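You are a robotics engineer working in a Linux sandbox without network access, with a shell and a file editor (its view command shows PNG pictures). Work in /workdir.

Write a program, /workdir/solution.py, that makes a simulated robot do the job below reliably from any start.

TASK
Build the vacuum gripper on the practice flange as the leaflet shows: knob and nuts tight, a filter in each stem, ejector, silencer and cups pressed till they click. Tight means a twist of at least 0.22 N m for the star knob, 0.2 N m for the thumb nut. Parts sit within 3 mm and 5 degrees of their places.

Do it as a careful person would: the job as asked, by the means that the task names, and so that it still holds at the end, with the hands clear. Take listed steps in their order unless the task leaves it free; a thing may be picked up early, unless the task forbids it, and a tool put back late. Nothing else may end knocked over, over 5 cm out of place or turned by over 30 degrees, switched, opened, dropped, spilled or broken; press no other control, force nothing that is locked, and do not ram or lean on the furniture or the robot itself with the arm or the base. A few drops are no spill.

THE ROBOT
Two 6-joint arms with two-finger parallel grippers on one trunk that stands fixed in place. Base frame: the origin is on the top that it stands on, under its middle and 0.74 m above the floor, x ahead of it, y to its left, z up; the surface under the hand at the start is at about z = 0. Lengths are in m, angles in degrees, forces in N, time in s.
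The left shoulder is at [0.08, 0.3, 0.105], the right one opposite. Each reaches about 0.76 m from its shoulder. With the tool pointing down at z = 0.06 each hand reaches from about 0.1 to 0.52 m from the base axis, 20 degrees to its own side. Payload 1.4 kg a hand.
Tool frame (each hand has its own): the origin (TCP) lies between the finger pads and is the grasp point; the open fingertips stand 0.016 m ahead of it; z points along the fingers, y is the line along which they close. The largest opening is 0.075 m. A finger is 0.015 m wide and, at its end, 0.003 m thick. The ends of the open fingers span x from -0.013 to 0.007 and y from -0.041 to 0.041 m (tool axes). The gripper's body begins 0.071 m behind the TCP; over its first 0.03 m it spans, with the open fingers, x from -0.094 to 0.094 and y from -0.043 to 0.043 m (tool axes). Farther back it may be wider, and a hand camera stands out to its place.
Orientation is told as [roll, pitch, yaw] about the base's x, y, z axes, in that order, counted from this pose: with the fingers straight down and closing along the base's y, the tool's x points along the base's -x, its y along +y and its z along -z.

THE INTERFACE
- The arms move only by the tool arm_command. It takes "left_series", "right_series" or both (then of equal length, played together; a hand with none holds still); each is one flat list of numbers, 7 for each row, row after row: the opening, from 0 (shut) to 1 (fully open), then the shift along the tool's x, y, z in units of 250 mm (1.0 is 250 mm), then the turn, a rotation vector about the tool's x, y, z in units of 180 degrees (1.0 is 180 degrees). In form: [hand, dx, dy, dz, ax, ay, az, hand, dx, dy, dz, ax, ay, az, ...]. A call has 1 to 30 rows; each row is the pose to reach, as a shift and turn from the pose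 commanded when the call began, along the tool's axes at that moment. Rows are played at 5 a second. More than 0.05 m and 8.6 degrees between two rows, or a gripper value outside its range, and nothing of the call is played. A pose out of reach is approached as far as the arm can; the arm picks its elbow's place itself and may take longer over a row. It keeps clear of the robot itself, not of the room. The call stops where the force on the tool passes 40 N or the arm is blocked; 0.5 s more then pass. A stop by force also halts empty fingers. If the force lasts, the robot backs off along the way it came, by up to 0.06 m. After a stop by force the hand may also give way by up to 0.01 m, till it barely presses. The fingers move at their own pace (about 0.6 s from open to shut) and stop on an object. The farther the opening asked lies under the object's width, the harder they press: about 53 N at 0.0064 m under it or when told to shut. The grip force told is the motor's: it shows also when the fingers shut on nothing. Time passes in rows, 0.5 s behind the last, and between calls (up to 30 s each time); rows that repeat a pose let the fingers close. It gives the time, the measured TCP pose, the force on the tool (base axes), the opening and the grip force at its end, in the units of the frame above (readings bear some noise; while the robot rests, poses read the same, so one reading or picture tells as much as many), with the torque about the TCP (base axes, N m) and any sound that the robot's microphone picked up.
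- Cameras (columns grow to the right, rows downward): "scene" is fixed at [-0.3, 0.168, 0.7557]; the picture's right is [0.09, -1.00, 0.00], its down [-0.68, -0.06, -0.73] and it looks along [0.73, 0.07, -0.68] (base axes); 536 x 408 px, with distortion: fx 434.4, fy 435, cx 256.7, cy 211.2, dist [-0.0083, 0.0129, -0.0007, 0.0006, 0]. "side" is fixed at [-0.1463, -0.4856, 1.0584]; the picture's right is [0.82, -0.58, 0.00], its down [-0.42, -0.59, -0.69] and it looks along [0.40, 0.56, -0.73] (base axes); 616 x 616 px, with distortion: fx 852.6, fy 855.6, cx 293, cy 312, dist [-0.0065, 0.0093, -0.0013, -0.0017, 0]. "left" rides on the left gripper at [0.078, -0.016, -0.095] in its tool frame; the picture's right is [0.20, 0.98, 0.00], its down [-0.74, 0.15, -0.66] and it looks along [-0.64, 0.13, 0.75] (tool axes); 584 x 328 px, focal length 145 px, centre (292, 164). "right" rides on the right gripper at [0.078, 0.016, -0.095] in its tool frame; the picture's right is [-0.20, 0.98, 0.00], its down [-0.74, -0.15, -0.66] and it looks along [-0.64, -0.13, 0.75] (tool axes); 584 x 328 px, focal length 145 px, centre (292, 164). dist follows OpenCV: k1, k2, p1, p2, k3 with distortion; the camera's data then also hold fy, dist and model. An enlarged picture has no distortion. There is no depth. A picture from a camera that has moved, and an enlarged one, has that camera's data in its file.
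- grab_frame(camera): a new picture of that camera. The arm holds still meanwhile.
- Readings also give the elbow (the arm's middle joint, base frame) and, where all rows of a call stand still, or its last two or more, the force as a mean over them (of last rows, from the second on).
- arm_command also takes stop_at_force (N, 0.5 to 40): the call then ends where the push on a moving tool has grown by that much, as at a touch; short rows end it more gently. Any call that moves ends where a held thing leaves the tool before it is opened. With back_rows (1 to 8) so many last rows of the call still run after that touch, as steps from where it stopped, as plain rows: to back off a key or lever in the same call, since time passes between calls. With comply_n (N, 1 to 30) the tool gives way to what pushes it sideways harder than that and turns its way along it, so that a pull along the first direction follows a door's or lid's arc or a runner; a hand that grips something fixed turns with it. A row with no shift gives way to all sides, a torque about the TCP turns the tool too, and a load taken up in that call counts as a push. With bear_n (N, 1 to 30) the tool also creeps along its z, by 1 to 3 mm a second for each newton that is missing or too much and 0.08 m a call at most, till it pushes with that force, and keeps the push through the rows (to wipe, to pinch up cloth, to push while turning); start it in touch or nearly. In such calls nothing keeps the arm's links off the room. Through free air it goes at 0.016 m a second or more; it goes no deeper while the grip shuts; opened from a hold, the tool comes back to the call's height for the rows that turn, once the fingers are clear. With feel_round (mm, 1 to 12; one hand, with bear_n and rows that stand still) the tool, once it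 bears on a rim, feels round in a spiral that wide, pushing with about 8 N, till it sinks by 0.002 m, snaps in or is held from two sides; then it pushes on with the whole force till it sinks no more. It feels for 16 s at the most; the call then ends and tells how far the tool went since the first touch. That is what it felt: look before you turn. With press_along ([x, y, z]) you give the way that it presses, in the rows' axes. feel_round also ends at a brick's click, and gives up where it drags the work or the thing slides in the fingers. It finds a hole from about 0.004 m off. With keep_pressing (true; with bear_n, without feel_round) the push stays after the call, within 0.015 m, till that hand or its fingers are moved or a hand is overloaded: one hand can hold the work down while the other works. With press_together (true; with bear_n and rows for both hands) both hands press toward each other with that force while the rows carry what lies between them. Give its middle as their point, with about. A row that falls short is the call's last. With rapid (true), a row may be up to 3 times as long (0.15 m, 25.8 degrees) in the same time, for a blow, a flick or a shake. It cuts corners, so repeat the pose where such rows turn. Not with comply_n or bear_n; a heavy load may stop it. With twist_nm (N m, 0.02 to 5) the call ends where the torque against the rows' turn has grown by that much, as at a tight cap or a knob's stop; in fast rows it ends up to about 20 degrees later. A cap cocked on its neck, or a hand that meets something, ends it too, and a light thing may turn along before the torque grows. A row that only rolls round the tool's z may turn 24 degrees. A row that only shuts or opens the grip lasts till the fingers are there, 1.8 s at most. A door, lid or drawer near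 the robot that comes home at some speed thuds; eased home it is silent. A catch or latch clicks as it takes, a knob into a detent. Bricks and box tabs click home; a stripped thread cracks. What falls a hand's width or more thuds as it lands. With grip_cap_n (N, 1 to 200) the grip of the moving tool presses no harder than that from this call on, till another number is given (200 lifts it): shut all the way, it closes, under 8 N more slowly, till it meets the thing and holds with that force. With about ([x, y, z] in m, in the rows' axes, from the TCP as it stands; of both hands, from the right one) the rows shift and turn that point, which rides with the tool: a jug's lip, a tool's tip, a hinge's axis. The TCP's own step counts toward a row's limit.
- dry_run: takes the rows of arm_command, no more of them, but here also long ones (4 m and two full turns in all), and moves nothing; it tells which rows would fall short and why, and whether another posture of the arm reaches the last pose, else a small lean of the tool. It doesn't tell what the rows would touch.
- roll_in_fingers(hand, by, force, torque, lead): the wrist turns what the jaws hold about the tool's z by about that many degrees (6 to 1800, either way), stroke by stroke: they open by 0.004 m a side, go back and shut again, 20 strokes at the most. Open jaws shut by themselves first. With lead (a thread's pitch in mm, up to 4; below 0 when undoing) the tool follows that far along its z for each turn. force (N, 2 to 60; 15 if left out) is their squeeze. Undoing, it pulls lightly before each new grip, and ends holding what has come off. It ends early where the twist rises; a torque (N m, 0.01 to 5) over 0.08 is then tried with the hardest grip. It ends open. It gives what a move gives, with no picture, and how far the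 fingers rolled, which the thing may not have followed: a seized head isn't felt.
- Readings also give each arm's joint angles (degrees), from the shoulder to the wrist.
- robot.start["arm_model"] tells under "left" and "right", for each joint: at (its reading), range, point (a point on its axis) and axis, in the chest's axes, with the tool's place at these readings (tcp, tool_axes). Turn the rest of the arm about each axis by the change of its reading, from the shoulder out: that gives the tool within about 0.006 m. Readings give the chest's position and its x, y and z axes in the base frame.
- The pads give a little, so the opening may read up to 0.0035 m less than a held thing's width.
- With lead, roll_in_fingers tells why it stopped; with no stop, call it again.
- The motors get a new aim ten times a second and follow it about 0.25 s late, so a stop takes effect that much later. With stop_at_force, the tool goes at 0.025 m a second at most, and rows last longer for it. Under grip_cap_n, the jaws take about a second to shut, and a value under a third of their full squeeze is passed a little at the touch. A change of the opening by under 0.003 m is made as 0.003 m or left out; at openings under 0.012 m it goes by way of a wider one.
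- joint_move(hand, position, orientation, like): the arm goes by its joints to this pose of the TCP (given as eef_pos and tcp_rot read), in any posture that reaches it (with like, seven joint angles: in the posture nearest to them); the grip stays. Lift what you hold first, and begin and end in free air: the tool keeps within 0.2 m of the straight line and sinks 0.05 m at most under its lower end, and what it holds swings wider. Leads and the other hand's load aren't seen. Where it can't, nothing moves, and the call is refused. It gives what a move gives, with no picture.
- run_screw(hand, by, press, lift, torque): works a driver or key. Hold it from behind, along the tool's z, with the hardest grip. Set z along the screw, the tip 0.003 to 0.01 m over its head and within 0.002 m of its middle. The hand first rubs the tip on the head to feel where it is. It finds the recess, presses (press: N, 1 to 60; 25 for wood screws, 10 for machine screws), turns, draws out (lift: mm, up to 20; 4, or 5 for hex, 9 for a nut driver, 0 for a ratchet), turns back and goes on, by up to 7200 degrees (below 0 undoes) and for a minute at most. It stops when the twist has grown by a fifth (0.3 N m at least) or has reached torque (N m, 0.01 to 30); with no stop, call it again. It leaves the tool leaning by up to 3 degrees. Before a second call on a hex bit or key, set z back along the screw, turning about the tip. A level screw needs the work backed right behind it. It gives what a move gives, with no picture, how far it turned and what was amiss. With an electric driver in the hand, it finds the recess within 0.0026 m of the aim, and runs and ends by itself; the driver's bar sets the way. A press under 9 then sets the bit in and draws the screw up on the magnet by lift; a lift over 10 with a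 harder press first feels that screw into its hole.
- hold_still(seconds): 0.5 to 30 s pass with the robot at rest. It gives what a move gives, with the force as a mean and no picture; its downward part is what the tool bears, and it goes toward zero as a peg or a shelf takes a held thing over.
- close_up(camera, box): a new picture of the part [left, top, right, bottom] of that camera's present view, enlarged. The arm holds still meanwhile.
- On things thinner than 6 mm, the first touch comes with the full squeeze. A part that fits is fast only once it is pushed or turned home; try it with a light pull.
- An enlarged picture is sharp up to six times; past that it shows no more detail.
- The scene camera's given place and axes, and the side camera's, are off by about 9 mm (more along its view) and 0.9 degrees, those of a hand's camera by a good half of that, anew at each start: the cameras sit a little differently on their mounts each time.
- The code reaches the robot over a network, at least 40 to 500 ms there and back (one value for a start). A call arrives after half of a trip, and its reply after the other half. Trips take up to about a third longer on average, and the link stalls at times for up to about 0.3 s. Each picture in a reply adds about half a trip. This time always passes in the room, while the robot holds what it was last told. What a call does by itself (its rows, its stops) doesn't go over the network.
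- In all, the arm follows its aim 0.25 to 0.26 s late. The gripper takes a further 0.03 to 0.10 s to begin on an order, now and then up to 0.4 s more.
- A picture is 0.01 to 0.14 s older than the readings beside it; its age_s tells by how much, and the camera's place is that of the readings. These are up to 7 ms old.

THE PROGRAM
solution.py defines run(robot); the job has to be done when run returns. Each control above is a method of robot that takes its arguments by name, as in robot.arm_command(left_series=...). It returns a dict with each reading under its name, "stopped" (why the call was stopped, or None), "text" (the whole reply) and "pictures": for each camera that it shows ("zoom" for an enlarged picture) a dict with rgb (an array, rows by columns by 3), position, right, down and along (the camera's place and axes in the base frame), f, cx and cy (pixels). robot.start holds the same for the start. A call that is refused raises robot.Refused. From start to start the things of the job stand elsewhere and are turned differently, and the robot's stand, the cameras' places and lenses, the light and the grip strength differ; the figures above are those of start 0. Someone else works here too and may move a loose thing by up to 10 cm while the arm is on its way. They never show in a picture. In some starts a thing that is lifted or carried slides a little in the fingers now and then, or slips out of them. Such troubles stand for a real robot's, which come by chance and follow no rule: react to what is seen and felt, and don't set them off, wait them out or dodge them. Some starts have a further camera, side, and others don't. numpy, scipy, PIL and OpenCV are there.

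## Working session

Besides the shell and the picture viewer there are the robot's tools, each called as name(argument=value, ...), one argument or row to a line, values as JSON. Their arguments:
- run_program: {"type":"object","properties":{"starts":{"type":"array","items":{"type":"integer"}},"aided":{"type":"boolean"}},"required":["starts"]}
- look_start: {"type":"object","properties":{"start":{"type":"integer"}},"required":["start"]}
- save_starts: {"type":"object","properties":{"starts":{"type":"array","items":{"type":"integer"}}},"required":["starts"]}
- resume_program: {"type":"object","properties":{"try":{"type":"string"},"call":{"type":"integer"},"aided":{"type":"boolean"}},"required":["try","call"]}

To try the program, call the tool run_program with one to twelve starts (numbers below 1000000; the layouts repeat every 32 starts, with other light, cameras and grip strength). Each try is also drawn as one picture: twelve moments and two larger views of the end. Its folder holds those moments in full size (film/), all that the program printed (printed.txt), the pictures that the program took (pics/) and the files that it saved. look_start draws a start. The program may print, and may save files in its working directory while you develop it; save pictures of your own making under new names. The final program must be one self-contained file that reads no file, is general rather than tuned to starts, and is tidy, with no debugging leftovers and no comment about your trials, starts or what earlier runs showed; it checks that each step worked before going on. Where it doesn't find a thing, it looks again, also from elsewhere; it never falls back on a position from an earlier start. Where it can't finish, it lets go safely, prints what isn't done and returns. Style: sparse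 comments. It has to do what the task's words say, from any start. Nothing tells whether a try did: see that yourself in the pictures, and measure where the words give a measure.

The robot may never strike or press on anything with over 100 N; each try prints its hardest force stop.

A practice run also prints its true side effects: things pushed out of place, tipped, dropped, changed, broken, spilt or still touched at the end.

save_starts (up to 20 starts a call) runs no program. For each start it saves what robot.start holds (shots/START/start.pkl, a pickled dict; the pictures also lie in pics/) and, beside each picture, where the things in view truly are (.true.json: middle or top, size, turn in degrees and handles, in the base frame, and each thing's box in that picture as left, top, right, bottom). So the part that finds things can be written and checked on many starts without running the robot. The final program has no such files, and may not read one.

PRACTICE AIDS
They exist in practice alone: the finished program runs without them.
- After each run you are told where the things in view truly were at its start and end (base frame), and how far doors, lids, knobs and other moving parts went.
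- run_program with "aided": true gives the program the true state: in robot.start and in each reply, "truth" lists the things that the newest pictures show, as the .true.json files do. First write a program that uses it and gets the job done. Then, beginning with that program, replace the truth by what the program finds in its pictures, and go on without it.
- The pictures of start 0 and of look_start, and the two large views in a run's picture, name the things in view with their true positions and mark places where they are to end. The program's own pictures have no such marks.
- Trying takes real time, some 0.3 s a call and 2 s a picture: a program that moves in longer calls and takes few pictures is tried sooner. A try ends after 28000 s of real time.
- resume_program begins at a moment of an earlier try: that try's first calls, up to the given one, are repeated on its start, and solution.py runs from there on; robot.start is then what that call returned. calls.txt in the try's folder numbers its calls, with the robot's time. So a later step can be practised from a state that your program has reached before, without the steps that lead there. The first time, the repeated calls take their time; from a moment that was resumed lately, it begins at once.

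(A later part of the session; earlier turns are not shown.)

```bash
cd /workdir && cat src/job.py src/dbg.py
```

```text
# ---------------------------------------------------------------- the job

STEMS = [(i * STEM_AT[0], j * STEM_AT[1]) for i, j in CORNERS]
STUDS = [(-STUD_AT, 0), (STUD_AT, 0)]

# The leaflet's steps: the part, its places on the frame and its height over the frame's underside (mm).
STEPS = [('frame', [(0, 0)], 0), ('knob', [(0, 0)], FRAME_THICK), ('stem', STEMS, FRAME_THICK), ('keeper', STUDS, FRAME_THICK + COLLAR),
         ('nut', STUDS, FRAME_THICK + COLLAR + KEEPER_THICK), ('silencer', [(-PORT_AT, 0)], FRAME_THICK),
         ('ejector', [(PORT_AT, 0)], FRAME_THICK), ('filter', STEMS, FRAME_THICK + 28), ('cup', STEMS, FRAME_THICK + 32)]
ORDER = [kind for kind, *_ in STEPS]


def find_flange(cell):
    cameras = [arm.camera for arm in cell.arms] + cell.fixed
    views = [cell.view(camera, cell.robot.start['pictures'][camera.name]) for camera in cameras]
    for inward in (0, 35, -25, None):
        for view in views:
            for T in candidates(cell, view, 'flange', 3):
                if confirm(cell, view.camera, 'flange', T):
                    return cell.things[-1]
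        if inward is not None:
            for arm in cell.arms:
                arm.play([np.radians([-SIDE[arm.hand] * inward, -10, 95, 85, 0, 0])] * 2)
            views = (cell.snap(camera) for camera in cameras)
    raise Trouble('the flange is nowhere to be seen')


def park(arm):
    """Folds an arm up, and turns it outward if there is room."""
    folded = np.r_[arm.aim[0], TUCKED[1], 0]
    arm.play([np.r_[arm.aim[0], TUCKED[1, 0], arm.aim[2:]], folded])
    room = Room(arm, [t.body() for t in arm.cell.things])
    way = np.linspace(folded, np.r_[SIDE[arm.hand] * math.pi / 2, folded[1:]], 12)
    if all(room.crowding(q, arm.tool.model(q), OPENING, (0.08, 0.08)) < 0.1 for q in way):
        arm.play(way[-1:])


class Builder(Worker):
    def __init__(self, cell, flange):
        super().__init__(cell, min(cell.arms, key=lambda arm: arm.away(flange.p)))
        self.seats = []
        for kind, places, z in STEPS:
            seats = [Seat(kind, pose(np.array([x, y, FLANGE_TOP + z]) * MM), flange, PARTS[kind].entry, True) for x, y in places]
            self.seats += sorted(seats, key=lambda seat: -self.arm.away(seat.p))

    def prepare(self):
        arm = self.arm
        park(next(a for a in self.cell.arms if a is not arm))
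        self.overlook(apply(self.fitted[0].T, [0, -0.12, 0]))
        for width in (0.05, OPENING):
            arm.set_width(width)
            self.cell.look(arm.camera, apply(arm.T, [-0.01, 0, 0]), 0.055, things=arm.fingers)
        self.search()

    def ahead(self, part, seat):
        """The bodies that will stand around when a part is due for a seat."""
        step = ORDER.index(seat.kind)
        return ([t.body() for t in self.cell.things if t is not part and (t in self.fitted or t.kind not in ORDER[:step + 1])]
                + [Body(s.kind, s.T) for s in self.seats if s is not seat and not s.part and ORDER.index(s.kind) <= step])

    def move(self, part, seat):
        self.take(part, seat.grip.hold)
        self.lift(part)
        self.insert(part, seat)

    def set_aside(self, part, seat):
        """Stands a part where it can be taken to its seat from. False if there is no such place."""
        now, then = self.bodies(part), self.ahead(part, seat)
        limits = [limit for limit in (0.6, 0.85) if taking_cost(self.arm, part.kind, part.T, now, limit) < math.inf]
        spots = limits and free_spots(self.arm, part, now + [Body(s.kind, s.T) for s in self.seats])[:30]
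        for limit, T in itertools.product(limits, spots):
            spot = Seat(part.kind, T)
            if plan(self.arm, T, seat, then, then, 0.6).cost < math.inf:
                spot.grip = plan(self.arm, part.T, spot, now, now, limit)
                if spot.grip.cost < math.inf:
                    note('set aside', part.kind, show(part.T), '->', show(T), '%.2f' % spot.grip.cost)
                    self.move(part, spot)
                    self.leave(spot)
                    self.let_go(part.kind)
                    self.look(part)
                    return True
        return False

    def out_of_reach(self, part):
        """Whether a part could not be taken from where it stands once it is due."""
        seat = next(s for s in self.seats if s.kind == part.kind and not s.part)
        then = self.ahead(part, seat)
        return plan(self.arm, part.T, seat, then, then, 0.65).cost == math.inf

    def make_room(self):
        """Fetches the parts that lie too far, or that the growing gripper would put out of the hand's reach."""
        for kind in ('keeper', 'cup', 'knob', 'nut', 'stem', 'filter', 'keeper'):
            seat = next(s for s in self.seats if s.kind == kind)
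            for _ in range(8):
                parts = sorted(self.loose(kind), key=lambda t: self.arm.away(t.p))
                if not any(self.out_of_reach(t) and self.bring_near(t, seat) for t in parts):
                    break

    def choose(self, seat):
        """A part for the seat, brought within reach if need be; sets the seat's grip."""
        for _ in range(4):
            if not self.loose(seat.kind):
                self.search()
                self.restock()
            parts = sorted(self.loose(seat.kind), key=lambda t: self.arm.away(t.p))
            if not parts:
                raise Trouble(f'no {seat.kind} is to be seen')
            for limit in (0.7, 0.95):
                grips = [plan(self.arm, t.T, seat, self.bodies(t), self.bodies(t), limit) for t in parts]
                seat.grip, part = min(zip(grips, parts), key=lambda pair: pair[0].cost)
                if seat.grip.cost < math.inf:
                    note('chose', part.kind, show(part.T), 'cost %.2f tilt %.0f' % (seat.grip.cost, 180 - math.degrees(lean_of(seat.grip.hold))), 'stroke %.0f' % math.degrees(seat.grip.stroke))
                    return part
                if limit < 0.9 and any(self.bring_near(t, seat) for t in parts):
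                    break
            else:
                break
        raise Trouble(f'no {seat.kind} can be brought to its place')

    def bring_near(self, part, seat):
        if self.set_aside(part, seat):
            return True
        way = plan_drag(self.arm, part, self.bodies(part)) if part.kind == 'keeper' else None
        if way:
            note('drag', show(part.T), '->', show(way.end), np.degrees(way.angles))
            self.drag(part, way)
        return bool(way)

    def inspect(self, seat):
        """Checks that the part stands in its seat; the seats above it then go by it."""
        part, play = seat.part, spread(1, 4, 3, 2 * (seat.kind in OBLONG))
        support = self.look(part, 0.03, play=play) or 0
        if support < SEEN:
            self.overlook(seat.p, seat.p[2] + 0.09)
            support = max(self.look(part, camera=camera, play=play) or 0 for camera in [self.arm.camera] + self.cell.fixed)
        miss = inv(seat.T) @ part.T
        note('inspect', part.kind, '%.2f' % support, show(miss))
        if support < UNSEEN or np.linalg.norm(miss[:3, 3]) > 0.0028 or lean_of(miss) > 0.07:
            if support < UNSEEN or part.kind not in THREADS:
                self.fitted.remove(part)
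                seat.part = None
            if support < UNSEEN:
                self.lose(part)
            raise Trouble(f'the {part.kind} does not sit right')
        local = pose([*part.local[:2, 3], seat.local[2, 3]], rz(yaw_of(part.local)))
        self.cell.belief.attach(part, seat.parent, local, spread(0.25, 0.15, 0.2, 0.8 * (seat.kind in OBLONG)))
        for above in self.seats[self.seats.index(seat) + 1:]:
            if part.kind == 'frame' or part.kind == 'stem' and np.linalg.norm((above.p - seat.p)[:2]) < 0.005:
                above.local, above.parent = inv(seat.T @ pose(R=rz(seat.grip.turn))) @ above.T, part

    def fill(self, seat):
        if seat.part:
            self.take(seat.part, seat.grip.hold)
        else:
            if seat is self.seats[0]:
                self.make_room()
            part = self.choose(seat)
            self.move(part, seat)
            seat.part = part
            self.fitted.append(part)
        if seat.kind in THREADS:
            self.screw(seat)
        elif seat.kind in SNAPS:
            self.press(seat)
        else:
            self.leave(seat)
        self.let_go(seat.kind)
        if seat.kind == 'knob':
            self.cell.belief.loosen(seat.parent, spread(0.2, 0, 0, 1.5))
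        self.inspect(seat)
        seat.done = True

    def recover(self, seat):
        """Frees the hand after a mishap: a part that is still held goes back to where it came from."""
        arm = self.arm
        part, arm.held = arm.held, None
        arm.play([arm.aim] * 2)
        if part and arm.width < 0.6 * PARTS[part.kind].width:
            self.cell.forget(part)
        elif part:
            arm.held = part
            try:
                if part is not seat.part:
                    arm.rise(0.03)
                    self.insert(part, self.home)
            finally:
                self.leave(seat if part is seat.part else self.home)
        arm.set_width(max(arm.width + 0.008, PARTS[seat.kind].opening))
        arm.rise(0.04)

    def build(self):
        for seat in self.seats:
            checkpoint(self, seat)
            for _ in range(6):
                if seat.done:
                    break
                try:
                    self.fill(seat)
                except Trouble as trouble:
                    print(f'{seat.kind}: {trouble}')
                    note('TROUBLE', trouble)
                    with contextlib.suppress(Trouble):
                        self.recover(seat)
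            if not seat.done:
                raise Trouble(f'the {seat.kind} could not be fitted')

    def withdraw(self):
        arm = self.arm
        arm.play(Room(arm, self.bodies()).route(np.r_[arm.aim[0], TUCKED[0], 0]), OPENING)


def run(robot):
    cell, builder = Cell(robot), None
    try:
        builder = Builder(cell, find_flange(cell))
        builder.prepare()
        builder.build()
        print('The gripper is built.')
    except Trouble as trouble:
        missing = [seat.kind for seat in builder.seats if not seat.done] if builder else ORDER
        print(f'Giving up: {trouble}. Not fitted: {", ".join(missing)}.')
    if builder:
        with contextlib.suppress(Trouble):
            builder.withdraw()


import pickle, sys, types, os, time, traceback
np.set_printoptions(precision=2, suppress=True, linewidth=250)
LOG, NOTES, KEEP = [], None, True


def note(*a):
    print(f'[{SPY.n} {SPY.clock:.0f}]', *a, file=NOTES, flush=True)


class Spy:
    def __init__(self, robot):
        self.robot, self.n, self.start, self.Refused, self.truth, self.clock = robot, 0, robot.start, robot.Refused, {}, 0
        self.text = open('texts.txt', 'w')

    def __getattr__(self, name):
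        def call(**a):
            r = getattr(self.robot, name)(**a)
            self.n += 1
            self.clock = r.get('clock', self.clock)
            if KEEP:
                slim = {k: v for k, v in r.items() if k != 'pictures'}
                slim['pictures'] = {c: dict(p, rgb=cv2.imencode('.png', p['rgb'])[1]) for c, p in (r.get('pictures') or {}).items()}
                LOG.append((self.n, name, a, slim))
            if r.get('truth'): self.truth = r['truth']
            lines = [l for l in r['text'].split('\n') if not l.startswith(('left_', 'right_', 'chest', 'clock', 'truth', 'left joints', 'right joints'))]
            print(self.n, r.get('clock'), name, {k: v for k, v in a.items() if 'series' not in k}, r['stopped'], ' | '.join(lines)[:600], file=self.text, flush=True)
            if r.get('heard') or r['stopped']: note('HEARD' if r.get('heard') else 'STOP', r.get('heard'), r['stopped'])
            return r
        return call


class Dump(pickle.Pickler):
    def persistent_id(self, o):
        if isinstance(o, Spy): return ('spy', '')
        if isinstance(o, Shape): return ('shape', [k for k, v in SHAPES.items() if v is o][0])
        if isinstance(o, type) and globals().get(o.__name__) is o: return ('class', o.__name__)


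class Load(pickle.Unpickler):
    def persistent_load(self, p):
        return SPY if p[0] == 'spy' else SHAPES[p[1]] if p[0] == 'shape' else globals()[p[1]]


def checkpoint(builder, seat):
    if seat.done: return
    for c in builder.cell.belief.nodes:
        if isinstance(c, Camera): c.lens.rgb = c.lens.image = c.lens.blocked = None; c.lens.slopes = {}
    if KEEP:
        with open(f'ck_{SPY.n}.pkl', 'wb') as f: Dump(f).dump(builder)
    note('=====', seat.kind, builder.seats.index(seat), 'real %.0f' % (time.time() - T0), 'cpu %.0f' % time.process_time())


def restore(run, n):
    SPY.n = n
    return Load(open(f'/workdir/runs/{run}/ck_{n}.pkl', 'rb')).load()


def draw(fit, things):
    name = ' '.join(f'{t.kind[:4]}{int(s * 100)}/{n}' for t, s, n in zip(things, fit.support, fit.count) if n >= 12)
    note('   look', fit.view.camera.name, name, 'x2 %.0f' % (fit.x @ fit.x), '' if fit.sound() else 'UNSOUND')
    if not KEEP: return
    os.makedirs('fits', exist_ok=True)
    im = cv2.resize(fit.view.rgb[:, :, ::-1].copy(), None, fx=1.5, fy=1.5, interpolation=cv2.INTER_CUBIC)
    uv = fit.samples()[0]
    found = getattr(fit, 'found', [])
    for u, f in zip(uv, found if len(found) == len(uv) else np.zeros(len(uv), bool)):
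        cv2.circle(im, tuple(int(x) for x in np.round(((u + 0.5) * 1.5 - 0.5) * 16)), 10, (0, 255, 255) if f else (255, 0, 255), -1, cv2.LINE_AA, 4)
    cv2.putText(im, f'{SPY.n} {name}', (4, 16), 0, 0.5, (0, 0, 255), 1)
    k = 0
    while os.path.exists(f'fits/{SPY.n:04d}_{k}.jpg'): k += 1
    cv2.imwrite(f'fits/{SPY.n:04d}_{k}.jpg', im)


def show(T):
    return f'{np.round(T[:3, 3] * 1e3, 1)} {np.round(np.degrees(Rotation.from_matrix(T[:3, :3]).as_euler("xyz")), 1)}'


main = run


def run(robot):
    global SPY, NOTES, T0
    NOTES, SPY, T0 = open('notes.txt', 'w'), Spy(robot), time.time()
    try:
        main(SPY)
    except Exception:
        print(traceback.format_exc()[-1500:])
    finally:
        pickle.dump(LOG, open('log.pkl', 'wb'))
        print('calls', SPY.n, 'real', round(time.time() - T0), 'cpu', round(time.process_time()))
```

```bash
cd /workdir && cat sim.py all.sh rp.py; nproc; free -g
```

```text
"""Offline stand-in for the robot: sliced rendering, ideal contacts. python3 sim.py [mock] [slip] starts..."""
import sys, os, pickle, time, types, math, numpy as np, cv2
os.environ.setdefault('OMP_NUM_THREADS','1'); cv2.setNumThreads(1)
FILES=('kin','shapes','vision','world','room','arm','find','plan','skills','job','dbg')
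src=''.join(open(f'/workdir/src/{n}.py').read() for n in FILES)
allf=f'/tmp/all_{os.getpid()}.py'; open(allf,'w').write(src)
g={'__name__':'sol'}; exec(compile(src,allf,'exec'),g)
globals().update({k:v for k,v in g.items() if k not in('run','main','__name__','load','draw','note')})
lay=pickle.load(open('/workdir/lay.pkl','rb')); found=pickle.load(open('/workdir/found.pkl','rb'))
COL={'dark':(48,48,50),'blue':(40,90,175),'green':(25,125,70),'yellow':(190,145,30),'wood':(170,120,70),'red':(190,30,30),'any':(135,130,125),
     'white':(240,238,236),'light':(190,188,170),'hole':(12,12,16),None:(50,50,52)}
TABLE=(196,195,188)
def slices(shape,kind):
    out=[]
    for s in shape.solids:
        zs=np.linspace(s.z0,s.z1,2+int((s.z1-s.z0)/(0.0004 if s.z1-s.z0<0.06 and not isinstance(s,Slab) else 0.001)))
        for z in zs:
            a=np.linspace(0,2*np.pi,28,endpoint=False)
            if isinstance(s,Round): r=np.interp(z,s.z,s.r); P=np.c_[s.x+r*np.cos(a),s.y+r*np.sin(a),z+0*a]
            elif isinstance(s,Slab):
                a=a+0.01; P=np.c_[s.centre[0]+np.sign(np.cos(a))*(s.half[0]-s.corner)+s.corner*np.cos(a),s.centre[1]+np.sign(np.sin(a))*(s.half[1]-s.corner)+s.corner*np.sin(a),z+0*a]
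            else:
                x0,x1,y0,y1=(np.interp(z,s.z,q) for q in s.sides); P=np.repeat([[x0,y0,z],[x1,y0,z],[x1,y1,z],[x0,y1,z]],7,0)
            c=np.array(COL[s.cue] if s.cue or kind not in('stem','silencer','ejector') else COL['any'])*(1.0 if z==zs[-1] else 0.8)
            out.append((P,c,z))
    for k,(cue,P,_,_) in enumerate(shape.marks):
        if cue=='any' and kind!='keeper': continue
        top=max(P[0,2],0.04 if kind=='stem' else 0)
        P=P[np.linspace(0,len(P)-1,28).astype(int)]; out.append((P,np.array((150,150,145) if cue=='any' else COL[cue]),top+1e-5*(k+1)))
    return np.array([o[0] for o in out]),np.array([o[1] for o in out]),np.array([o[2] for o in out])
SL={k:slices(v,k) for k,v in SHAPES.items() if k not in('wall','leaflet','plinth')}
class Obj:
    def __init__(s,kind,T): s.kind,s.T,s.seat,s.h,s.tight,s.click,s.shape=kind,T,None,0,0,False,SHAPES[kind]
    p=property(lambda s:s.T[:3,3])
class Refused(Exception): pass
class Hand: pass
def Tz(c,yaw,z): return pose([c[0],c[1],z],rz(math.radians(yaw)))
class Sim:
    Refused=Refused
    def __init__(s,n,mock,flags=()):
        s.rng=rng=np.random.default_rng(n); s.mock=mock; s.flags=flags; n%=32; s.t=0; s.events=[]; s.pics=0; s.worst={}
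        L=lay[n]; st=s.st=pickle.load(open(f'/workdir/shots/{n}/start.pkl','rb')); s.objs=[]
        F=pose(L['flange'][:3,3]*[1,1,0],rz(yaw_of(L['flange']))); s.flange=Obj('flange',F); s.objs.append(s.flange)
        for t in L['things']:
            k={'gripper frame':'frame','keeper plate':'keeper','star knob':'knob','suction cup':'cup'}.get(t['name'])
            if k: s.objs.append(Obj(k,Tz(t['centre'],t['yaw'],0.012 if k=='keeper' else 0)))
        rid=[t for t in L['things'] if t['name'] in('cup stem','filter')]; yaw=[t['yaw'] for t in rid if t['name']=='cup stem'][0]
        c=np.mean([t['centre'] for t in rid],0); T=Tz(c,yaw,0)@pose([0.024,0,0]); s.tray=Obj('tray',T); s.objs.append(s.tray)
        for k,at in POCKETS: s.objs.append(Obj(k,T@pose(np.array(at)*MM)))
        nuts=[T[:3,3] for k,T in found.get(n,[]) if k=='nut'] or [apply(F,p) for p in ({5:[(0.18,-0.15,0),(0.3,-0.16,0)],20:[(0.24,-0.16,0),(0.36,-0.13,0)]}[n])]
        for p in nuts: s.objs.append(Obj('nut',pose(p*[1,1,0])))
        s.seats=[(k,F@pose(np.array([x,y,FLANGE_TOP+z])*MM)) for k,pl,z in STEPS for x,y in pl]
        s.leaflet=pickle.load(open('/workdir/leaf.pkl','rb'))[n]
        e=0 if mock else 1; s.hands={}
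        for h in SIDE:
            H=s.hands[h]=Hand(); H.name=h; H.cmd=pose(st[h+'_eef_pos'],rpy_to_R(st[h+'_tcp_rot'])); H.q=inverse(h,H.cmd); H.width=0.0749; H.held=None; H.force=np.zeros(3); H.twist=0; H.hook=None
            H.tool=Tool(h,H.cmd,H.q); x=rng.normal(size=30)*e; x[24:]=0; H.tool.correct(H.tool.first_spread()@x*0.8); H.T=H.tool.T
            H.mount=inv(H.cmd)@View(st['pictures'][h]).T; H.true_mount=nudged(H.mount,e*rng.normal(size=6)*np.diag(spread(3,3,0.35,0.35)))
            H.sag=e*np.radians([0,0.6,0.4,0.3,0,0]); H.cmd=forward(h,H.q-H.sag)
        s.fixed={c:nudged(View(st['pictures'][c]).T,e*rng.normal(size=6)*np.diag(spread(5,5,0.5,0.5))) for c in('side','scene') if c in st['pictures']}
        s.start=s.reply(); s.start['pictures']={c:s.picture(c) for c in st['pictures']}
    def event(s,*a):
        s.events.append(f'[{g["SPY"].n+1}] '+' '.join(map(str,a))); g['note']('SIM',*a)
    def picture(s,cam,box=None):
        p=s.st['pictures'][cam]; h,w=p['rgb'].shape[:2]; f,cx,cy=p['f'],p['cx'],p['cy']
        if box: k=min(w/(box[2]-box[0]),h/(box[3]-box[1])); f,cx,cy=f*k,(cx-box[0])*k,(cy-box[1])*k
        if cam in s.hands: H=s.hands[cam]; told,T=forward(cam,H.q)@H.mount,H.T@H.true_mount
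        else: told,T=View(p).T if False else pose(p['position'],np.array([p['right'],p['down'],p['along']]).T),s.fixed[cam]
        out=dict(position=told[:3,3],right=told[:3,0],down=told[:3,1],along=told[:3,2],f=f,cx=cx,cy=cy)
        if s.mock: out['rgb']=np.full((h,w,3),190,np.uint8); return out
        im=np.empty((2*h,2*w,3),np.uint8); im[:]=TABLE; back=inv(T); polys=[]
        bodies=[(o.kind,o.T) for o in s.objs]
        for H in s.hands.values(): bodies+=[('finger+',H.T@pose([0,H.width/2,0])),('finger-',H.T@pose([0,-H.width/2,0])),('palm',H.T)]
        for kind,B in bodies:
            P,col,z=SL[kind]; C=apply(back@B,P); uv=(C[...,:2]/np.maximum(C[...,2:],1e-3)*f+[cx,cy])*2-0.5
            ok=(C[...,2].min(1)>0.01)&(uv.max(1)>0).all(1)&(uv.min(1)<[2*w,2*h]).all(1)
            hz=B[2,3]+z*B[2,2]
            mid=uv.mean(1,keepdims=True); d=uv-mid; uv=mid+d*np.maximum(0,1-0.5/(np.linalg.norm(d,axis=2,keepdims=True)+1e-6))
            polys+=[(hz[i],np.clip(uv[i]*16,-5e5,5e5).round().astype(np.int32),col[i].tolist()) for i in np.flatnonzero(ok)]
        for H in s.hands.values():
            if H.name==cam: continue
            for b in np.vstack(link_balls(H.name,H.q)):
                C=apply(back,b[:3])
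                if C[2]>0.1: a=np.linspace(0,6.28,16)[:,None]; polys.append((b[2],np.clip((((C[:2]+0.85*b[3]*np.hstack([np.cos(a),np.sin(a)]))/C[2]*f+[cx,cy])*2-0.5)*16,-5e5,5e5).astype(np.int32),(70,70,72)))
        polys.sort(key=lambda p:p[0])
        for _,uv,c in polys: cv2.fillConvexPoly(im,uv,c,8,4)
        im=cv2.GaussianBlur(cv2.resize(im,(w,h),interpolation=cv2.INTER_AREA).astype(np.float32),(0,0),0.7)+s.rng.normal(0,2,(h,w,1)).astype(np.float32)
        out['rgb']=im.clip(0,255).astype(np.uint8); return out
    def grab_frame(s,camera): s.t+=0.4; s.pics+=1; return dict(pictures={camera:s.picture(camera)},text='',stopped=None)
    def close_up(s,camera,box): s.t+=0.4; s.pics+=1; return dict(pictures={'zoom':s.picture(camera,box)},text='',stopped=None)
    def reply(s,**k):
        r=dict(stopped=None,text='',clock=round(s.t,1),pictures={})
        for h,H in s.hands.items():
            T=forward(h,H.q); q=np.degrees(H.q); z=SIDE[h]
            r.update({h+'_eef_pos':T[:3,3].tolist(),h+'_tcp_rot':Rotation.from_matrix(T[:3,:3]@DOWN.T).as_euler('xyz',degrees=True).tolist(),
                      h+'_wrist_force':H.force.tolist(),h+'_wrist_torque':[0,0,H.twist+s.rng.normal()*0.05],h+'_gripper_width':H.width,h+'_gripper_force':0,
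                      h+'_joint angles':[-z*q[0],q[1],0,q[2],q[3],90+z*q[4],z*q[5]]})
        r.update(k); return r
    def holes(s,o): return [(T,PARTS[k].entry,True) for k,T in s.seats if k==o.kind]+[(s.tray.T@pose(np.array(at)*MM),0.01,False) for k,at in POCKETS if k==o.kind]
    def support(s,o,T):
        for S,entry,final in s.holes(o):
            d=np.linalg.norm((T[:3,3]-S[:3,3])[:2])
            if o.seat is not None and np.allclose(S,o.seat):
                if T[2,3]>S[2,3]+entry+0.002: o.seat=None
                else: return S[2,3]+o.h
            if d<0.02 and T[2,3]>S[2,3]-0.015:
                turn=abs(wrap(yaw_of(T)-yaw_of(S))); turn=min(turn,np.pi-turn) if o.kind=='keeper' else turn if o.kind=='frame' else 0
                if d<(0.004 if o.kind=='cup' else 0.0015) and turn<0.04 and lean_of(T)<0.1:
                    if T[2,3]<S[2,3]+entry: o.seat=S; o.h=PARTS[o.kind].rest if final else 0; o.final=final; return S[2,3]+o.h
                    return S[2,3]
                return S[2,3]+entry
        return min(-o.shape.bottom+(0.012 if o.kind=='keeper' and getattr(o,'rest',True) else 0),1)
    def place(s,H,q):
        H.q=q; H.tool.set_reading(forward(H.name,q),q); H.T=H.tool.T
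    def row(s,H,cmd,grip,o_,last):
        qc=inverse(H.name,cmd)
        if qc is None or (qc<LOW-0.03).any() or (qc>HIGH+0.03).any(): s.event('out of reach',None if qc is None else np.degrees(qc).round()); return 'out of reach'
        H.cmd=cmd; fr=FRICTION; qc=qc+H.sag; before=H.T; qc=H.qf=qc if last else qc+0.3*np.clip(getattr(H,'qf',qc)-qc,-0.04,0.04)
        s.place(H,qc+np.clip(getattr(H,'free',H.q)-qc,-fr,fr)); H.free=H.q; H.force=np.zeros(3); o=H.held; stop=None; press=None
        if o:
            T=H.T@H.local; pen=s.support(o,T)-T[2,3]
            if o.seat is not None and o.final and o.kind in THREADS:
                if o.h<PARTS[o.kind].rest-0.0005 and pen<-0.012: s.event('pulled on thread')
                d=-wrap(math.atan2(H.T[1,1],H.T[0,1])-math.atan2(before[1,1],before[0,1]))
                if o.h>0: o.h=max(0,o.h-d*THREADS[o.kind][0]/2/np.pi); H.twist=0.03
                elif d>0.01: o.tight=min(0.75,o.tight+d*0.8); H.twist=o.tight; stop='the torque grew' if o.tight>o_.get('twist_nm',9) else None
                elif d<-0.02: H.twist=0
            press=o
        else:
            pen=0; tip=apply(H.T,[0,0,0.013])
            for b in s.objs:
                if b.kind in SNAPS and b.seat is not None and H.width<2*b.shape.radius-0.008 and np.linalg.norm((tip-b.p)[:2])<0.008: pen=b.p[2]+b.shape.top-tip[2]; press=b
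            tip=apply(H.T,HOOK); pen=max(pen,-tip[2]-0.001)
        if pen>0:
            H.force=np.array([0,0,pen*520]); q=inverse(H.name,raised(forward(H.name,H.q),pen*0.8)); T=H.T; s.place(H,q); H.T=raised(T,pen)
            if press and press.kind in SNAPS and press.seat is not None and press.final and not press.click and H.force[2]>14 and not (o and 'weak' in s.flags): press.click=True; s.heard='snap'
        if o:
            o.T=H.T@H.local
            if o.seat is not None: o.T=pose([*o.seat[:2,3],o.seat[2,3]+o.h if o.kind in THREADS and o.h<PARTS[o.kind].rest else o.T[2,3]],o.T[:3,:3])
            if o.kind=='keeper' and o.T[2,3]>0.03: o.rest=False
            if 'slide' in s.flags and o.seat is None and s.rng.random()<0.004: H.local=nudged(H.local,np.r_[s.rng.normal()*0.002,0,0.002,0,s.rng.normal()*0.07,0]); s.event('(slide)',o.kind)
        want=grip*OPENING
        if o and want>PARTS[o.kind].width+0.001: s.drop(H)
        if not H.held:
            for b in s.objs:
                if b.kind in PARTS and want<PARTS[b.kind].width<=H.width+0.002:
                    tip=apply(H.T,[0,0,0.012]); L=apply(inv(H.T),[*b.p[:2],tip[2]])
                    if b.p[2]-0.004<min(apply(H.T,[[-0.0064,0,0.013],[0.0055,0,0.013]])[:,2])<b.p[2]+min(b.shape.top,0.04)-0.003 and abs(L[0])<0.012 and abs(L[1])<H.width/2 and not(b.kind in('frame','keeper','stem') and b.seat is not None and b.final and any(x.seat is not None and x.final and x.p[2]>b.p[2] and np.linalg.norm((x.p-b.p)[:2])<0.004 for x in s.objs)):
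                        H.held=b; H.local=inv(H.T)@b.T; H.local[1,3]=0; want=PARTS[b.kind].width
                        if b.kind in('frame','keeper'): c=H.local[:3,1 if b.kind=='frame' else 0]; H.local[:3,:3]=rot(np.cross(c,[0,np.sign(c[1]),0]))@H.local[:3,:3]
                        break
            H.width=want
        tip=apply(H.T,HOOK)
        if not H.held and H.width<0.003:
            if H.hook is None:
                for b in s.objs:
                    for k in(-1,1):
                        if b.kind=='keeper' and tip[2]<b.p[2]+0.004 and np.linalg.norm((apply(b.T,[0,k*0.05,0])-tip)[:2])<0.009: H.hook=(b,tip.copy())
            elif tip[2]>H.hook[0].p[2]+0.009: H.hook=None
            else:
                b,t0=H.hook; d=(b.p-tip)*[1,1,0]; far=np.linalg.norm(tip-t0)
                if np.linalg.norm(d)>0.06: b.T=pose(tip*[1,1,0]+0.06*unit(d)+UP*(b.p[2] if far<0.1 else 0),rz(math.atan2(d[1],d[0])+np.pi/2)); b.rest=b.p[2]>0.005
        s.watch(H,press)
        return stop
    def drop(s,H):
        o,H.held=H.held,None; z=s.support(o,o.T); H.twist=0
        if o.seat is not None: o.T=pose(o.seat[:3,3]+o.h*UP,o.seat[:3,:3] if o.kind in OBLONG else np.eye(3))
        else:
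            if o.T[2,3]-z>0.006 or z>0.025: s.event('DROPPED',o.kind,show(o.T))
            o.T=pose([*o.p[:2],z],rz(yaw_of(o.T)))
    def watch(s,H,but):
        other=[x for x in s.hands.values() if x is not H][0]
        furn=[Body('plinth',pose(foot(h)*[1,1,0])) for h in SIDE]+[Body('leaflet',s.flange.T@s.leaflet@LEAFLET),Body('wall',s.flange.T@WALL)]
        dummy=types.SimpleNamespace(hand=H.name); dummy.cell=types.SimpleNamespace(furniture=lambda:furn,arms=[types.SimpleNamespace(balls=lambda:np.vstack([*link_balls(other.name,other.q),placed(other.T,body_balls(other.name))]))])
        objs=[o for o in s.objs if o is not H.held and o is not but and not(H.hook and o is H.hook[0]) and not(H.width<0.003 and o.kind=='keeper' and np.linalg.norm(o.p-H.T[:3,3])<0.075)]
        room=Room(dummy,objs); names=[o.kind for o in objs+furn for _ in o.shape.solids]; names+=['robot']*(len(room.sizes)-len(names))
        fin=FINGER_BALLS+[0,H.width/2,0,0]; fin=placed(H.T,np.vstack([fin,fin*[1,-1,1,1]])); body=np.vstack([placed(H.T,body_balls(H.name)),link_balls(H.name,H.q)[1]])
        groups=[('finger',fin),('body',body)]
        if H.held and H.held.seat is None and all(np.linalg.norm((H.held.p-S[:3,3])[:2])>0.008 for S,_,_ in s.holes(H.held)): P=apply(H.held.T,H.held.shape.points); groups.append(('load',np.c_[P,0*P[:,0]]))
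        for what,B in groups:
            G=room.gaps(B).min(1); k=G.argmin()
            if G[k]<(0.004 if what=='body' else -0.0003):
                key=(what,names[k],int(s.t/15))
                if key not in s.worst: s.event('touch',what,names[k],'%.1f'%(G[k]*1e3),'held' if H.held else '',H.held and H.held.kind)
                s.worst[key]=1
        if (body[:,2]-body[:,3]).min()<0.002 and ('table',int(s.t/15)) not in s.worst: s.worst['table',int(s.t/15)]=1; s.event('touch body table')
    def arm_command(s,left_series=None,right_series=None,**o):
        H=s.hands['left' if left_series else 'right']; rows=np.array(left_series or right_series).reshape(-1,7); c0=H.cmd; last=c0; k=3 if o.get('rapid') else 1; s.heard=None
        assert 1<=len(rows)<=30 and (rows[:,0]>=0).all() and (rows[:,0]<=1).all()
        Ts=[c0@pose(r[1:4]*0.25,rot(r[4:]*np.pi)) for r in rows]
        for T in Ts:
            d=gap(last,T); last=T
            if np.linalg.norm(d[:3])>0.05*k or np.linalg.norm(d[3:])>math.radians(8.6)*k: raise Refused(f'row too long {d}')
        s.t+=0.8; stop=None; w=H.width
        for r,T in zip(rows,Ts):
            s.t+=0.2; stop=s.row(H,T,r[0],o,T is Ts[-1])
            if stop: H.cmd=forward(H.name,H.q); break
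        if abs(w-H.width)>0.002 and len(rows)<3: s.t+=0.5
        if 'move' in s.flags and not H.held and s.t>60:
            for b in s.objs:
                if b.kind in('cup','knob','nut','frame') and b.seat is None and not hasattr(b,'moved') and np.linalg.norm(b.p-H.T[:3,3])<0.09 and H.T[2,3]>0.05:
                    b.moved=1; room=Room(types.SimpleNamespace(hand='left',cell=types.SimpleNamespace(furniture=lambda:[],arms=[])),[x for x in s.objs if x is not b])
                    for _ in range(30):
                        T=pose(b.p+np.r_[s.rng.uniform(-0.07,0.07,2),0],b.T[:3,:3])
                        if room.clearance(apply(T,b.shape.points)).min()>0.03 and apply(inv(s.flange.T),T[:3,3])[1]>-0.22: b.T=T; s.event('(moved)',b.kind); break
        return s.reply(stopped=stop,heard=s.heard)
    def result(s):
        bad=[k for k,S in s.seats if not any(o.kind==k and o.seat is not None and np.allclose(o.seat,S) and o.h<0.001 and (k not in THREADS or o.tight>0.25) and (k not in SNAPS or o.click) for o in s.objs)]
        return bad
def mock_vision(sim):
    def match(cell,view,suspect=None,play=None,things=None):
        out={}
        for t in things or cell.in_view(view,0.3):
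            near=[o for o in sim.objs if o.kind==t.kind and np.linalg.norm(o.p-t.p)<0.015]
            out[t]=1.0*bool(near) if not things else 1.0
            if near:
                T=near[0].T; a=yaw_of(t.T)-yaw_of(T); a=round(a/np.pi)*np.pi if t.kind in OBLONG else a
                T=T@pose(R=rz(a)); t.local=T if t.parent is None else inv(t.parent.T)@T
        return out
    def cands(cell,view,kind,most=4):
        return [o.T for o in sim.objs if o.kind==kind and all(np.linalg.norm(o.p-t.p)>0.015 for t in cell.all(kind)) and view.free(view.project(o.p))]
    g['Cell'].match=match; g['candidates']=cands; g['confirm']=lambda cell,camera,kind,T: cell.add(kind,T.copy(),None,spread(1))
if __name__=='__main__':
    flags=[a for a in sys.argv[1:] if not a.isdigit()]
    for n in [int(a) for a in sys.argv[1:] if a.isdigit()]:
        d=f'/tmp/s/{n}'; os.system(f'rm -rf {d}; mkdir -p {d}'); os.chdir(d); t0=time.time()
        g['KEEP']='keep' in flags; sim=Sim(n,'mock' in flags,flags)
        if sim.mock: mock_vision(sim)
        g['find_leaflet']=lambda view,flange:(0.9,sim.leaflet)
        print(f'--- {n}',flush=True); g['run'](sim)
        N=open('notes.txt').read()
        print(f'{n}: sim {sim.t:.0f}s pics {sim.pics} aside {N.count("set aside")} drags {N.count("] drag [")} troubles {N.count("TROUBLE")} BAD {sim.result()}',sim.events[:12],flush=True)
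#!/bin/bash
# all.sh "flags" layouts...
export OMP_NUM_THREADS=1; cd /workdir; f=$1; shift; a=(); b=(); i=0
for n in "$@"; do if ((i++%2)); then b+=($n); else a+=($n); fi; done
python3 sim.py $f ${a[@]} > /tmp/a.txt 2>&1 & python3 sim.py $f ${b[@]} > /tmp/b.txt 2>&1; wait
cat /tmp/a.txt /tmp/b.txt | grep -v "^---\|^calls\|is built" | uniq -c | cut -c5-420
"""Replays a run from a checkpoint with its own solution.py; returns the module's globals for hooks."""
import sys, os, pickle, cv2, numpy as np, types, io
class End(BaseException): pass
def load(run, patch=lambda s:s):
    d=f'/workdir/runs/{run}'
    LOG={n:(nm,a,r) for n,nm,a,r in pickle.load(open(d+'/log.pkl','rb'))}
    os.makedirs('/tmp/rp/'+run,exist_ok=True); os.chdir('/tmp/rp/'+run)
    m=types.ModuleType('solution'); sys.modules['solution']=m; g=m.__dict__
    exec(compile(patch(open(d+'/solution.py').read()),'s','exec'),g)
    def rows(a): return len(a.get('left_series',a.get('right_series',[])))//7
    class Fake:
        Refused=RuntimeError; start={}
        def __getattr__(s,name):
            def call(**a):
                if g['SPY'].n+1 not in LOG: raise End
                nm,aa,r=LOG[g['SPY'].n+1]
                if nm!=name: print('diverged',g['SPY'].n+1,nm,name); raise End
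                return dict(r,pictures={c:dict(p,rgb=cv2.imdecode(p['rgb'],1)) for c,p in r['pictures'].items()})
            return call
    def shake(n):
        if n not in LOG or LOG[n][0]!='arm_command': return False
        a=LOG[n][1]; s=np.array(a.get('left_series',a.get('right_series'))).reshape(-1,7)
        if len(s)<11: return False
        d=np.diff(s[-11:,4:],axis=0); return ((d[:7]*d[1:8]).sum(1)<0).all()
    g['Arm'].off=lambda self,T: 1.0 if shake(g['SPY'].n+1) else 0.0
    g['SPY']=g['Spy'](Fake()); g['NOTES']=open('notes.txt','w'); g['KEEP']=False; g['T0']=0
    cks=sorted(int(f[3:-4]) for f in os.listdir(d) if f.startswith('ck_'))
    return g,LOG,cks
2
               total        used        free      shared  buff/cache   available
Mem:               3           0           3           0           0           3
Swap:              0           0           0
```

```bash
cd /workdir && ls runs | tail -12; grep -h "out of reach\|measured one\|row's line" runs/039*/texts.txt | cut -c1-700 | awk '{k=substr($0,index($0,$3),90); if(!(k in s)){s[k]=1; print}}' | head -20; cat runs/040*/printed.txt | head -60; cat solution.py | head -60
```

```text
037_start0
038_start0
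038_start1
038_start21
038_start3
038_start6
038_start9
039_start32
039_start35
039_start36
039_start42
040_start0
212 420.5 arm_command {'twist_nm': 0.25} stopped in row 25 (left hand): the torque grew by the amount asked; the commanded pose is now the measured one stopped in row 25 (left hand): the torque grew by the amount asked; the commanded pose is now the measured one
490 966.9 arm_command {'twist_nm': 0.25} stopped in row 4 (left hand): the torque grew by the amount asked; the commanded pose is now the measured one stopped in row 4 (left hand): the torque grew by the amount asked; the commanded pose is now the measured one
587 1197.6 arm_command {'twist_nm': 0.25} stopped in row 3 (left hand): the torque grew by the amount asked; the commanded pose is now the measured one stopped in row 3 (left hand): the torque grew by the amount asked; the commanded pose is now the measured one
153 288.3 arm_command {'twist_nm': 0.25} stopped in row 24 (left hand): the torque grew by the amount asked; the commanded pose is now the measured one stopped in row 24 (left hand): the torque grew by the amount asked; the commanded pose is now the measured one
414 761.1 arm_command {'twist_nm': 0.25} stopped in row 2 (left hand): the torque grew by the amount asked; the commanded pose is now the measured one stopped in row 2 (left hand): the torque grew by the amount asked; the commanded pose is now the measured one
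697 1318.8 arm_command {'twist_nm': 0.25} stopped in row 27 (left hand): the torque grew by the amount asked; the commanded pose is now the measured one stopped in row 27 (left hand): the torque grew by the amount asked; the commanded pose is now the measured one
768 1423.5 arm_command {} None left hand out of reach, approached as far as the arm can: row 1 (row 1: the arm would meet the robot's body; short by 0.013 m and 3.0 degrees)
804 1481.7 arm_command {'grip_cap_n': 200} stopped in row 1 (left hand): the force on the tool passed its limit at 40 N (the readings are from after the stop); the commanded pose is now the measured one stops so far: 1, the hardest at 40 N | stopped in row 1 (left hand): the force on the tool passed its limit at 40 N (the readings are from after the stop); the commanded pose is now the measured one
203 327.4 arm_command {'twist_nm': 0.25} stopped in row 21 (left hand): the torque grew by the amount asked; the commanded pose is now the measured one stopped in row 21 (left hand): the torque grew by the amount asked; the commanded pose is now the measured one
571 967.3 arm_command {'twist_nm': 0.25} stopped in row 7 (left hand): the torque grew by the amount asked; the commanded pose is now the measured one stopped in row 7 (left hand): the torque grew by the amount asked; the commanded pose is now the measured one
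313 525.7 arm_command {'twist_nm': 0.25} stopped in row 5 (left hand): the torque grew by the amount asked; the commanded pose is now the measured one stopped in row 5 (left hand): the torque grew by the amount asked; the commanded pose is now the measured one
669 1150.8 arm_command {'twist_nm': 0.25} stopped in row 17 (left hand): the torque grew by the amount asked; the commanded pose is now the measured one stopped in row 17 (left hand): the torque grew by the amount asked; the commanded pose is now the measured one
up 1.0 [0.3974, 0.2961, 0.1269] [-0.3, 0.8, 0.0] [0.5, 25.6, 0.0, 72.9, 82.4, 89.7, 0.4] None []
back 3.1 [0.1326, 0.2946, 0.1312] [-0.3, 1.4, 0.0] [2.2, -33.4, 0.0, 126.9, 87.9, 89.7, 2.1] None ['left hand out of reach, approached as far as the arm can: row 7 (row 7: joint 4 at its end (1 is at the shoulder); short by 0.016 m and 0.0 degrees)']
still 4.3 [0.1327, 0.2947, 0.1313] [-0.3, 1.3, 0.0] [2.2, -33.6, 0.0, 126.9, 87.9, 89.7, 2.1] None []
jm 5.1 [0.1327, 0.2947, 0.1313] [-0.3, 1.3, 0.0] [2.2, -33.6, 0.0, 126.9, 87.9, 89.7, 2.1] None []
still 6.4 [0.1327, 0.2947, 0.1313] [-0.3, 1.3, 0.0] [2.2, -33.6, 0.0, 126.9, 87.9, 89.7, 2.1] None []
fwd 7.6 [0.2129, 0.2946, 0.1279] [-0.3, 1.0, 0.0] [1.3, -15.6, 0.0, 117.5, 79.1, 89.7, 1.3] None []
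up 8.6 [0.2147, 0.2956, 0.1661] [-0.3, 1.2, 0.0] [1.0, -14.2, 0.0, 107.8, 87.6, 89.7, 1.0] None ['left hand out of reach, approached as far as the arm can: row 2 (row 2: joint 4 at its end (1 is at the shoulder); short by 0.038 m and 0.0 degrees)']
far 10.1 [0.3761, 0.2935, 0.1605] [-0.3, -2.0, 0.0] [0.9, 18.5, 0.0, 74.6, 84.9, 89.7, 0.9] None ['left hand out of reach, approached as far as the arm can: row 4 (row 4: joint 4 at its end (1 is at the shoulder); short by 0.009 m and 0.0 degrees)']
still 11.3 [0.3762, 0.2933, 0.1605] [-0.3, -2.1, 0.0] [1.0, 18.5, 0.0, 74.6, 84.8, 89.7, 1.0] None []
soft 12.3 [0.3789, 0.2923, 0.1593] [-0.3, -2.7, -0.1] [1.1, 18.4, 0.0, 74.8, 84.1, 89.7, 1.0] stopped in row 1 (left hand): the force on the tool changed by as much as was asked; the commanded pose now lies on the row's line, as far along as the tool got ["stopped in row 1 (left hand): the force on the tool changed by as much as was asked; the commanded pose now lies on the row's line, as far along as the tool got"]
still 13.5 [0.3787, 0.2923, 0.1594] [-0.3, -2.6, -0.1] [1.1, 18.4, 0.0, 74.8, 84.1, 89.7, 1.0] None []
jm 14.3 [0.3796, 0.2915, 0.1595] [-0.3, -2.9, -0.2] [1.2, 18.4, 0.0, 74.8, 83.9, 89.7, 1.0] None []
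still 15.6 [0.3792, 0.2922, 0.1591] [-0.3, -2.8, -0.1] [1.1, 18.5, 0.0, 74.8, 84.0, 89.7, 1.0] None []
in 16.8 [0.3391, 0.2924, 0.1542] [-0.3, -2.3, -0.2] [1.2, 9.4, 0.0, 87.3, 81.0, 89.7, 1.0] None []
dict_keys(['stopped', 'text', 'left hand would fall short', 'pictures']) left hand would fall short: row 1 (row 1: joint 4 at its end (1 is at the shoulder); short by 0.311 m and 0.0 degrees; no clear posture reaches the last pose from here)
import numpy as np
def run(robot):
    def sh(tag, r):
        print(tag, r['clock'], r['left_eef_pos'], r['left_tcp_rot'], r['left_joint angles'], r['stopped'], [l for l in r['text'].split('\n') if not l.startswith(('left_', 'right', 'chest', 'clock', 'left joints'))])
        return r
    r = sh('up', robot.arm_command(left_series=[1,0,0,-0.1,0,0,0]*2))
    rows = [v for k in range(1, 9) for v in (1, 0.16*k, 0, 0, 0, 0, 0)]
    r = sh('back', robot.arm_command(left_series=rows))
    r = sh('still', robot.arm_command(left_series=[1,0,0,0,0,0,0]*3))
    try:
        r = sh('jm', robot.joint_move(hand='left', position=r['left_eef_pos'], orientation=r['left_tcp_rot']))
    except robot.Refused as e:
        print('refused', e)
    r = sh('still', robot.arm_command(left_series=[1,0,0,0,0,0,0]*3))
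    r = sh('fwd', robot.arm_command(left_series=[1,-0.16,0,0,0,0,0, 1,-0.32,0,0,0,0,0, 1,-0.32,0,0,0,0,0]))
    rows = [v for k in range(1, 13) for v in (1, -0.16*k, 0, 0, 0, 0, 0)]
    r = sh('up', robot.arm_command(left_series=[1,0,0,-0.15,0,0,0, 1,0,0,-0.3,0,0,0, 1,0,0,-0.45,0,0,0]))
    r = sh('far', robot.arm_command(left_series=rows))
    r = sh('still', robot.arm_command(left_series=[1,0,0,0,0,0,0]*3))
    r = sh('soft', robot.arm_command(left_series=[1,0.04,0,0,0,0,0], stop_at_force=0.5))
    r = sh('still', robot.arm_command(left_series=[1,0,0,0,0,0,0]*3))
    try:
        r = sh('jm', robot.joint_move(hand='left', position=r['left_eef_pos'], orientation=r['left_tcp_rot'], like=r['left_joint angles']))
    except robot.Refused as e:
        print('refused', e)
    r = sh('still', robot.arm_command(left_series=[1,0,0,0,0,0,0]*3))
    r = sh('in', robot.arm_command(left_series=[1,0.16,0,0,0,0,0]*3))
    d = robot.dry_run(left_series=[1,2.0,0,0,0,0,0])
    print(d.keys(), d['text'])
```

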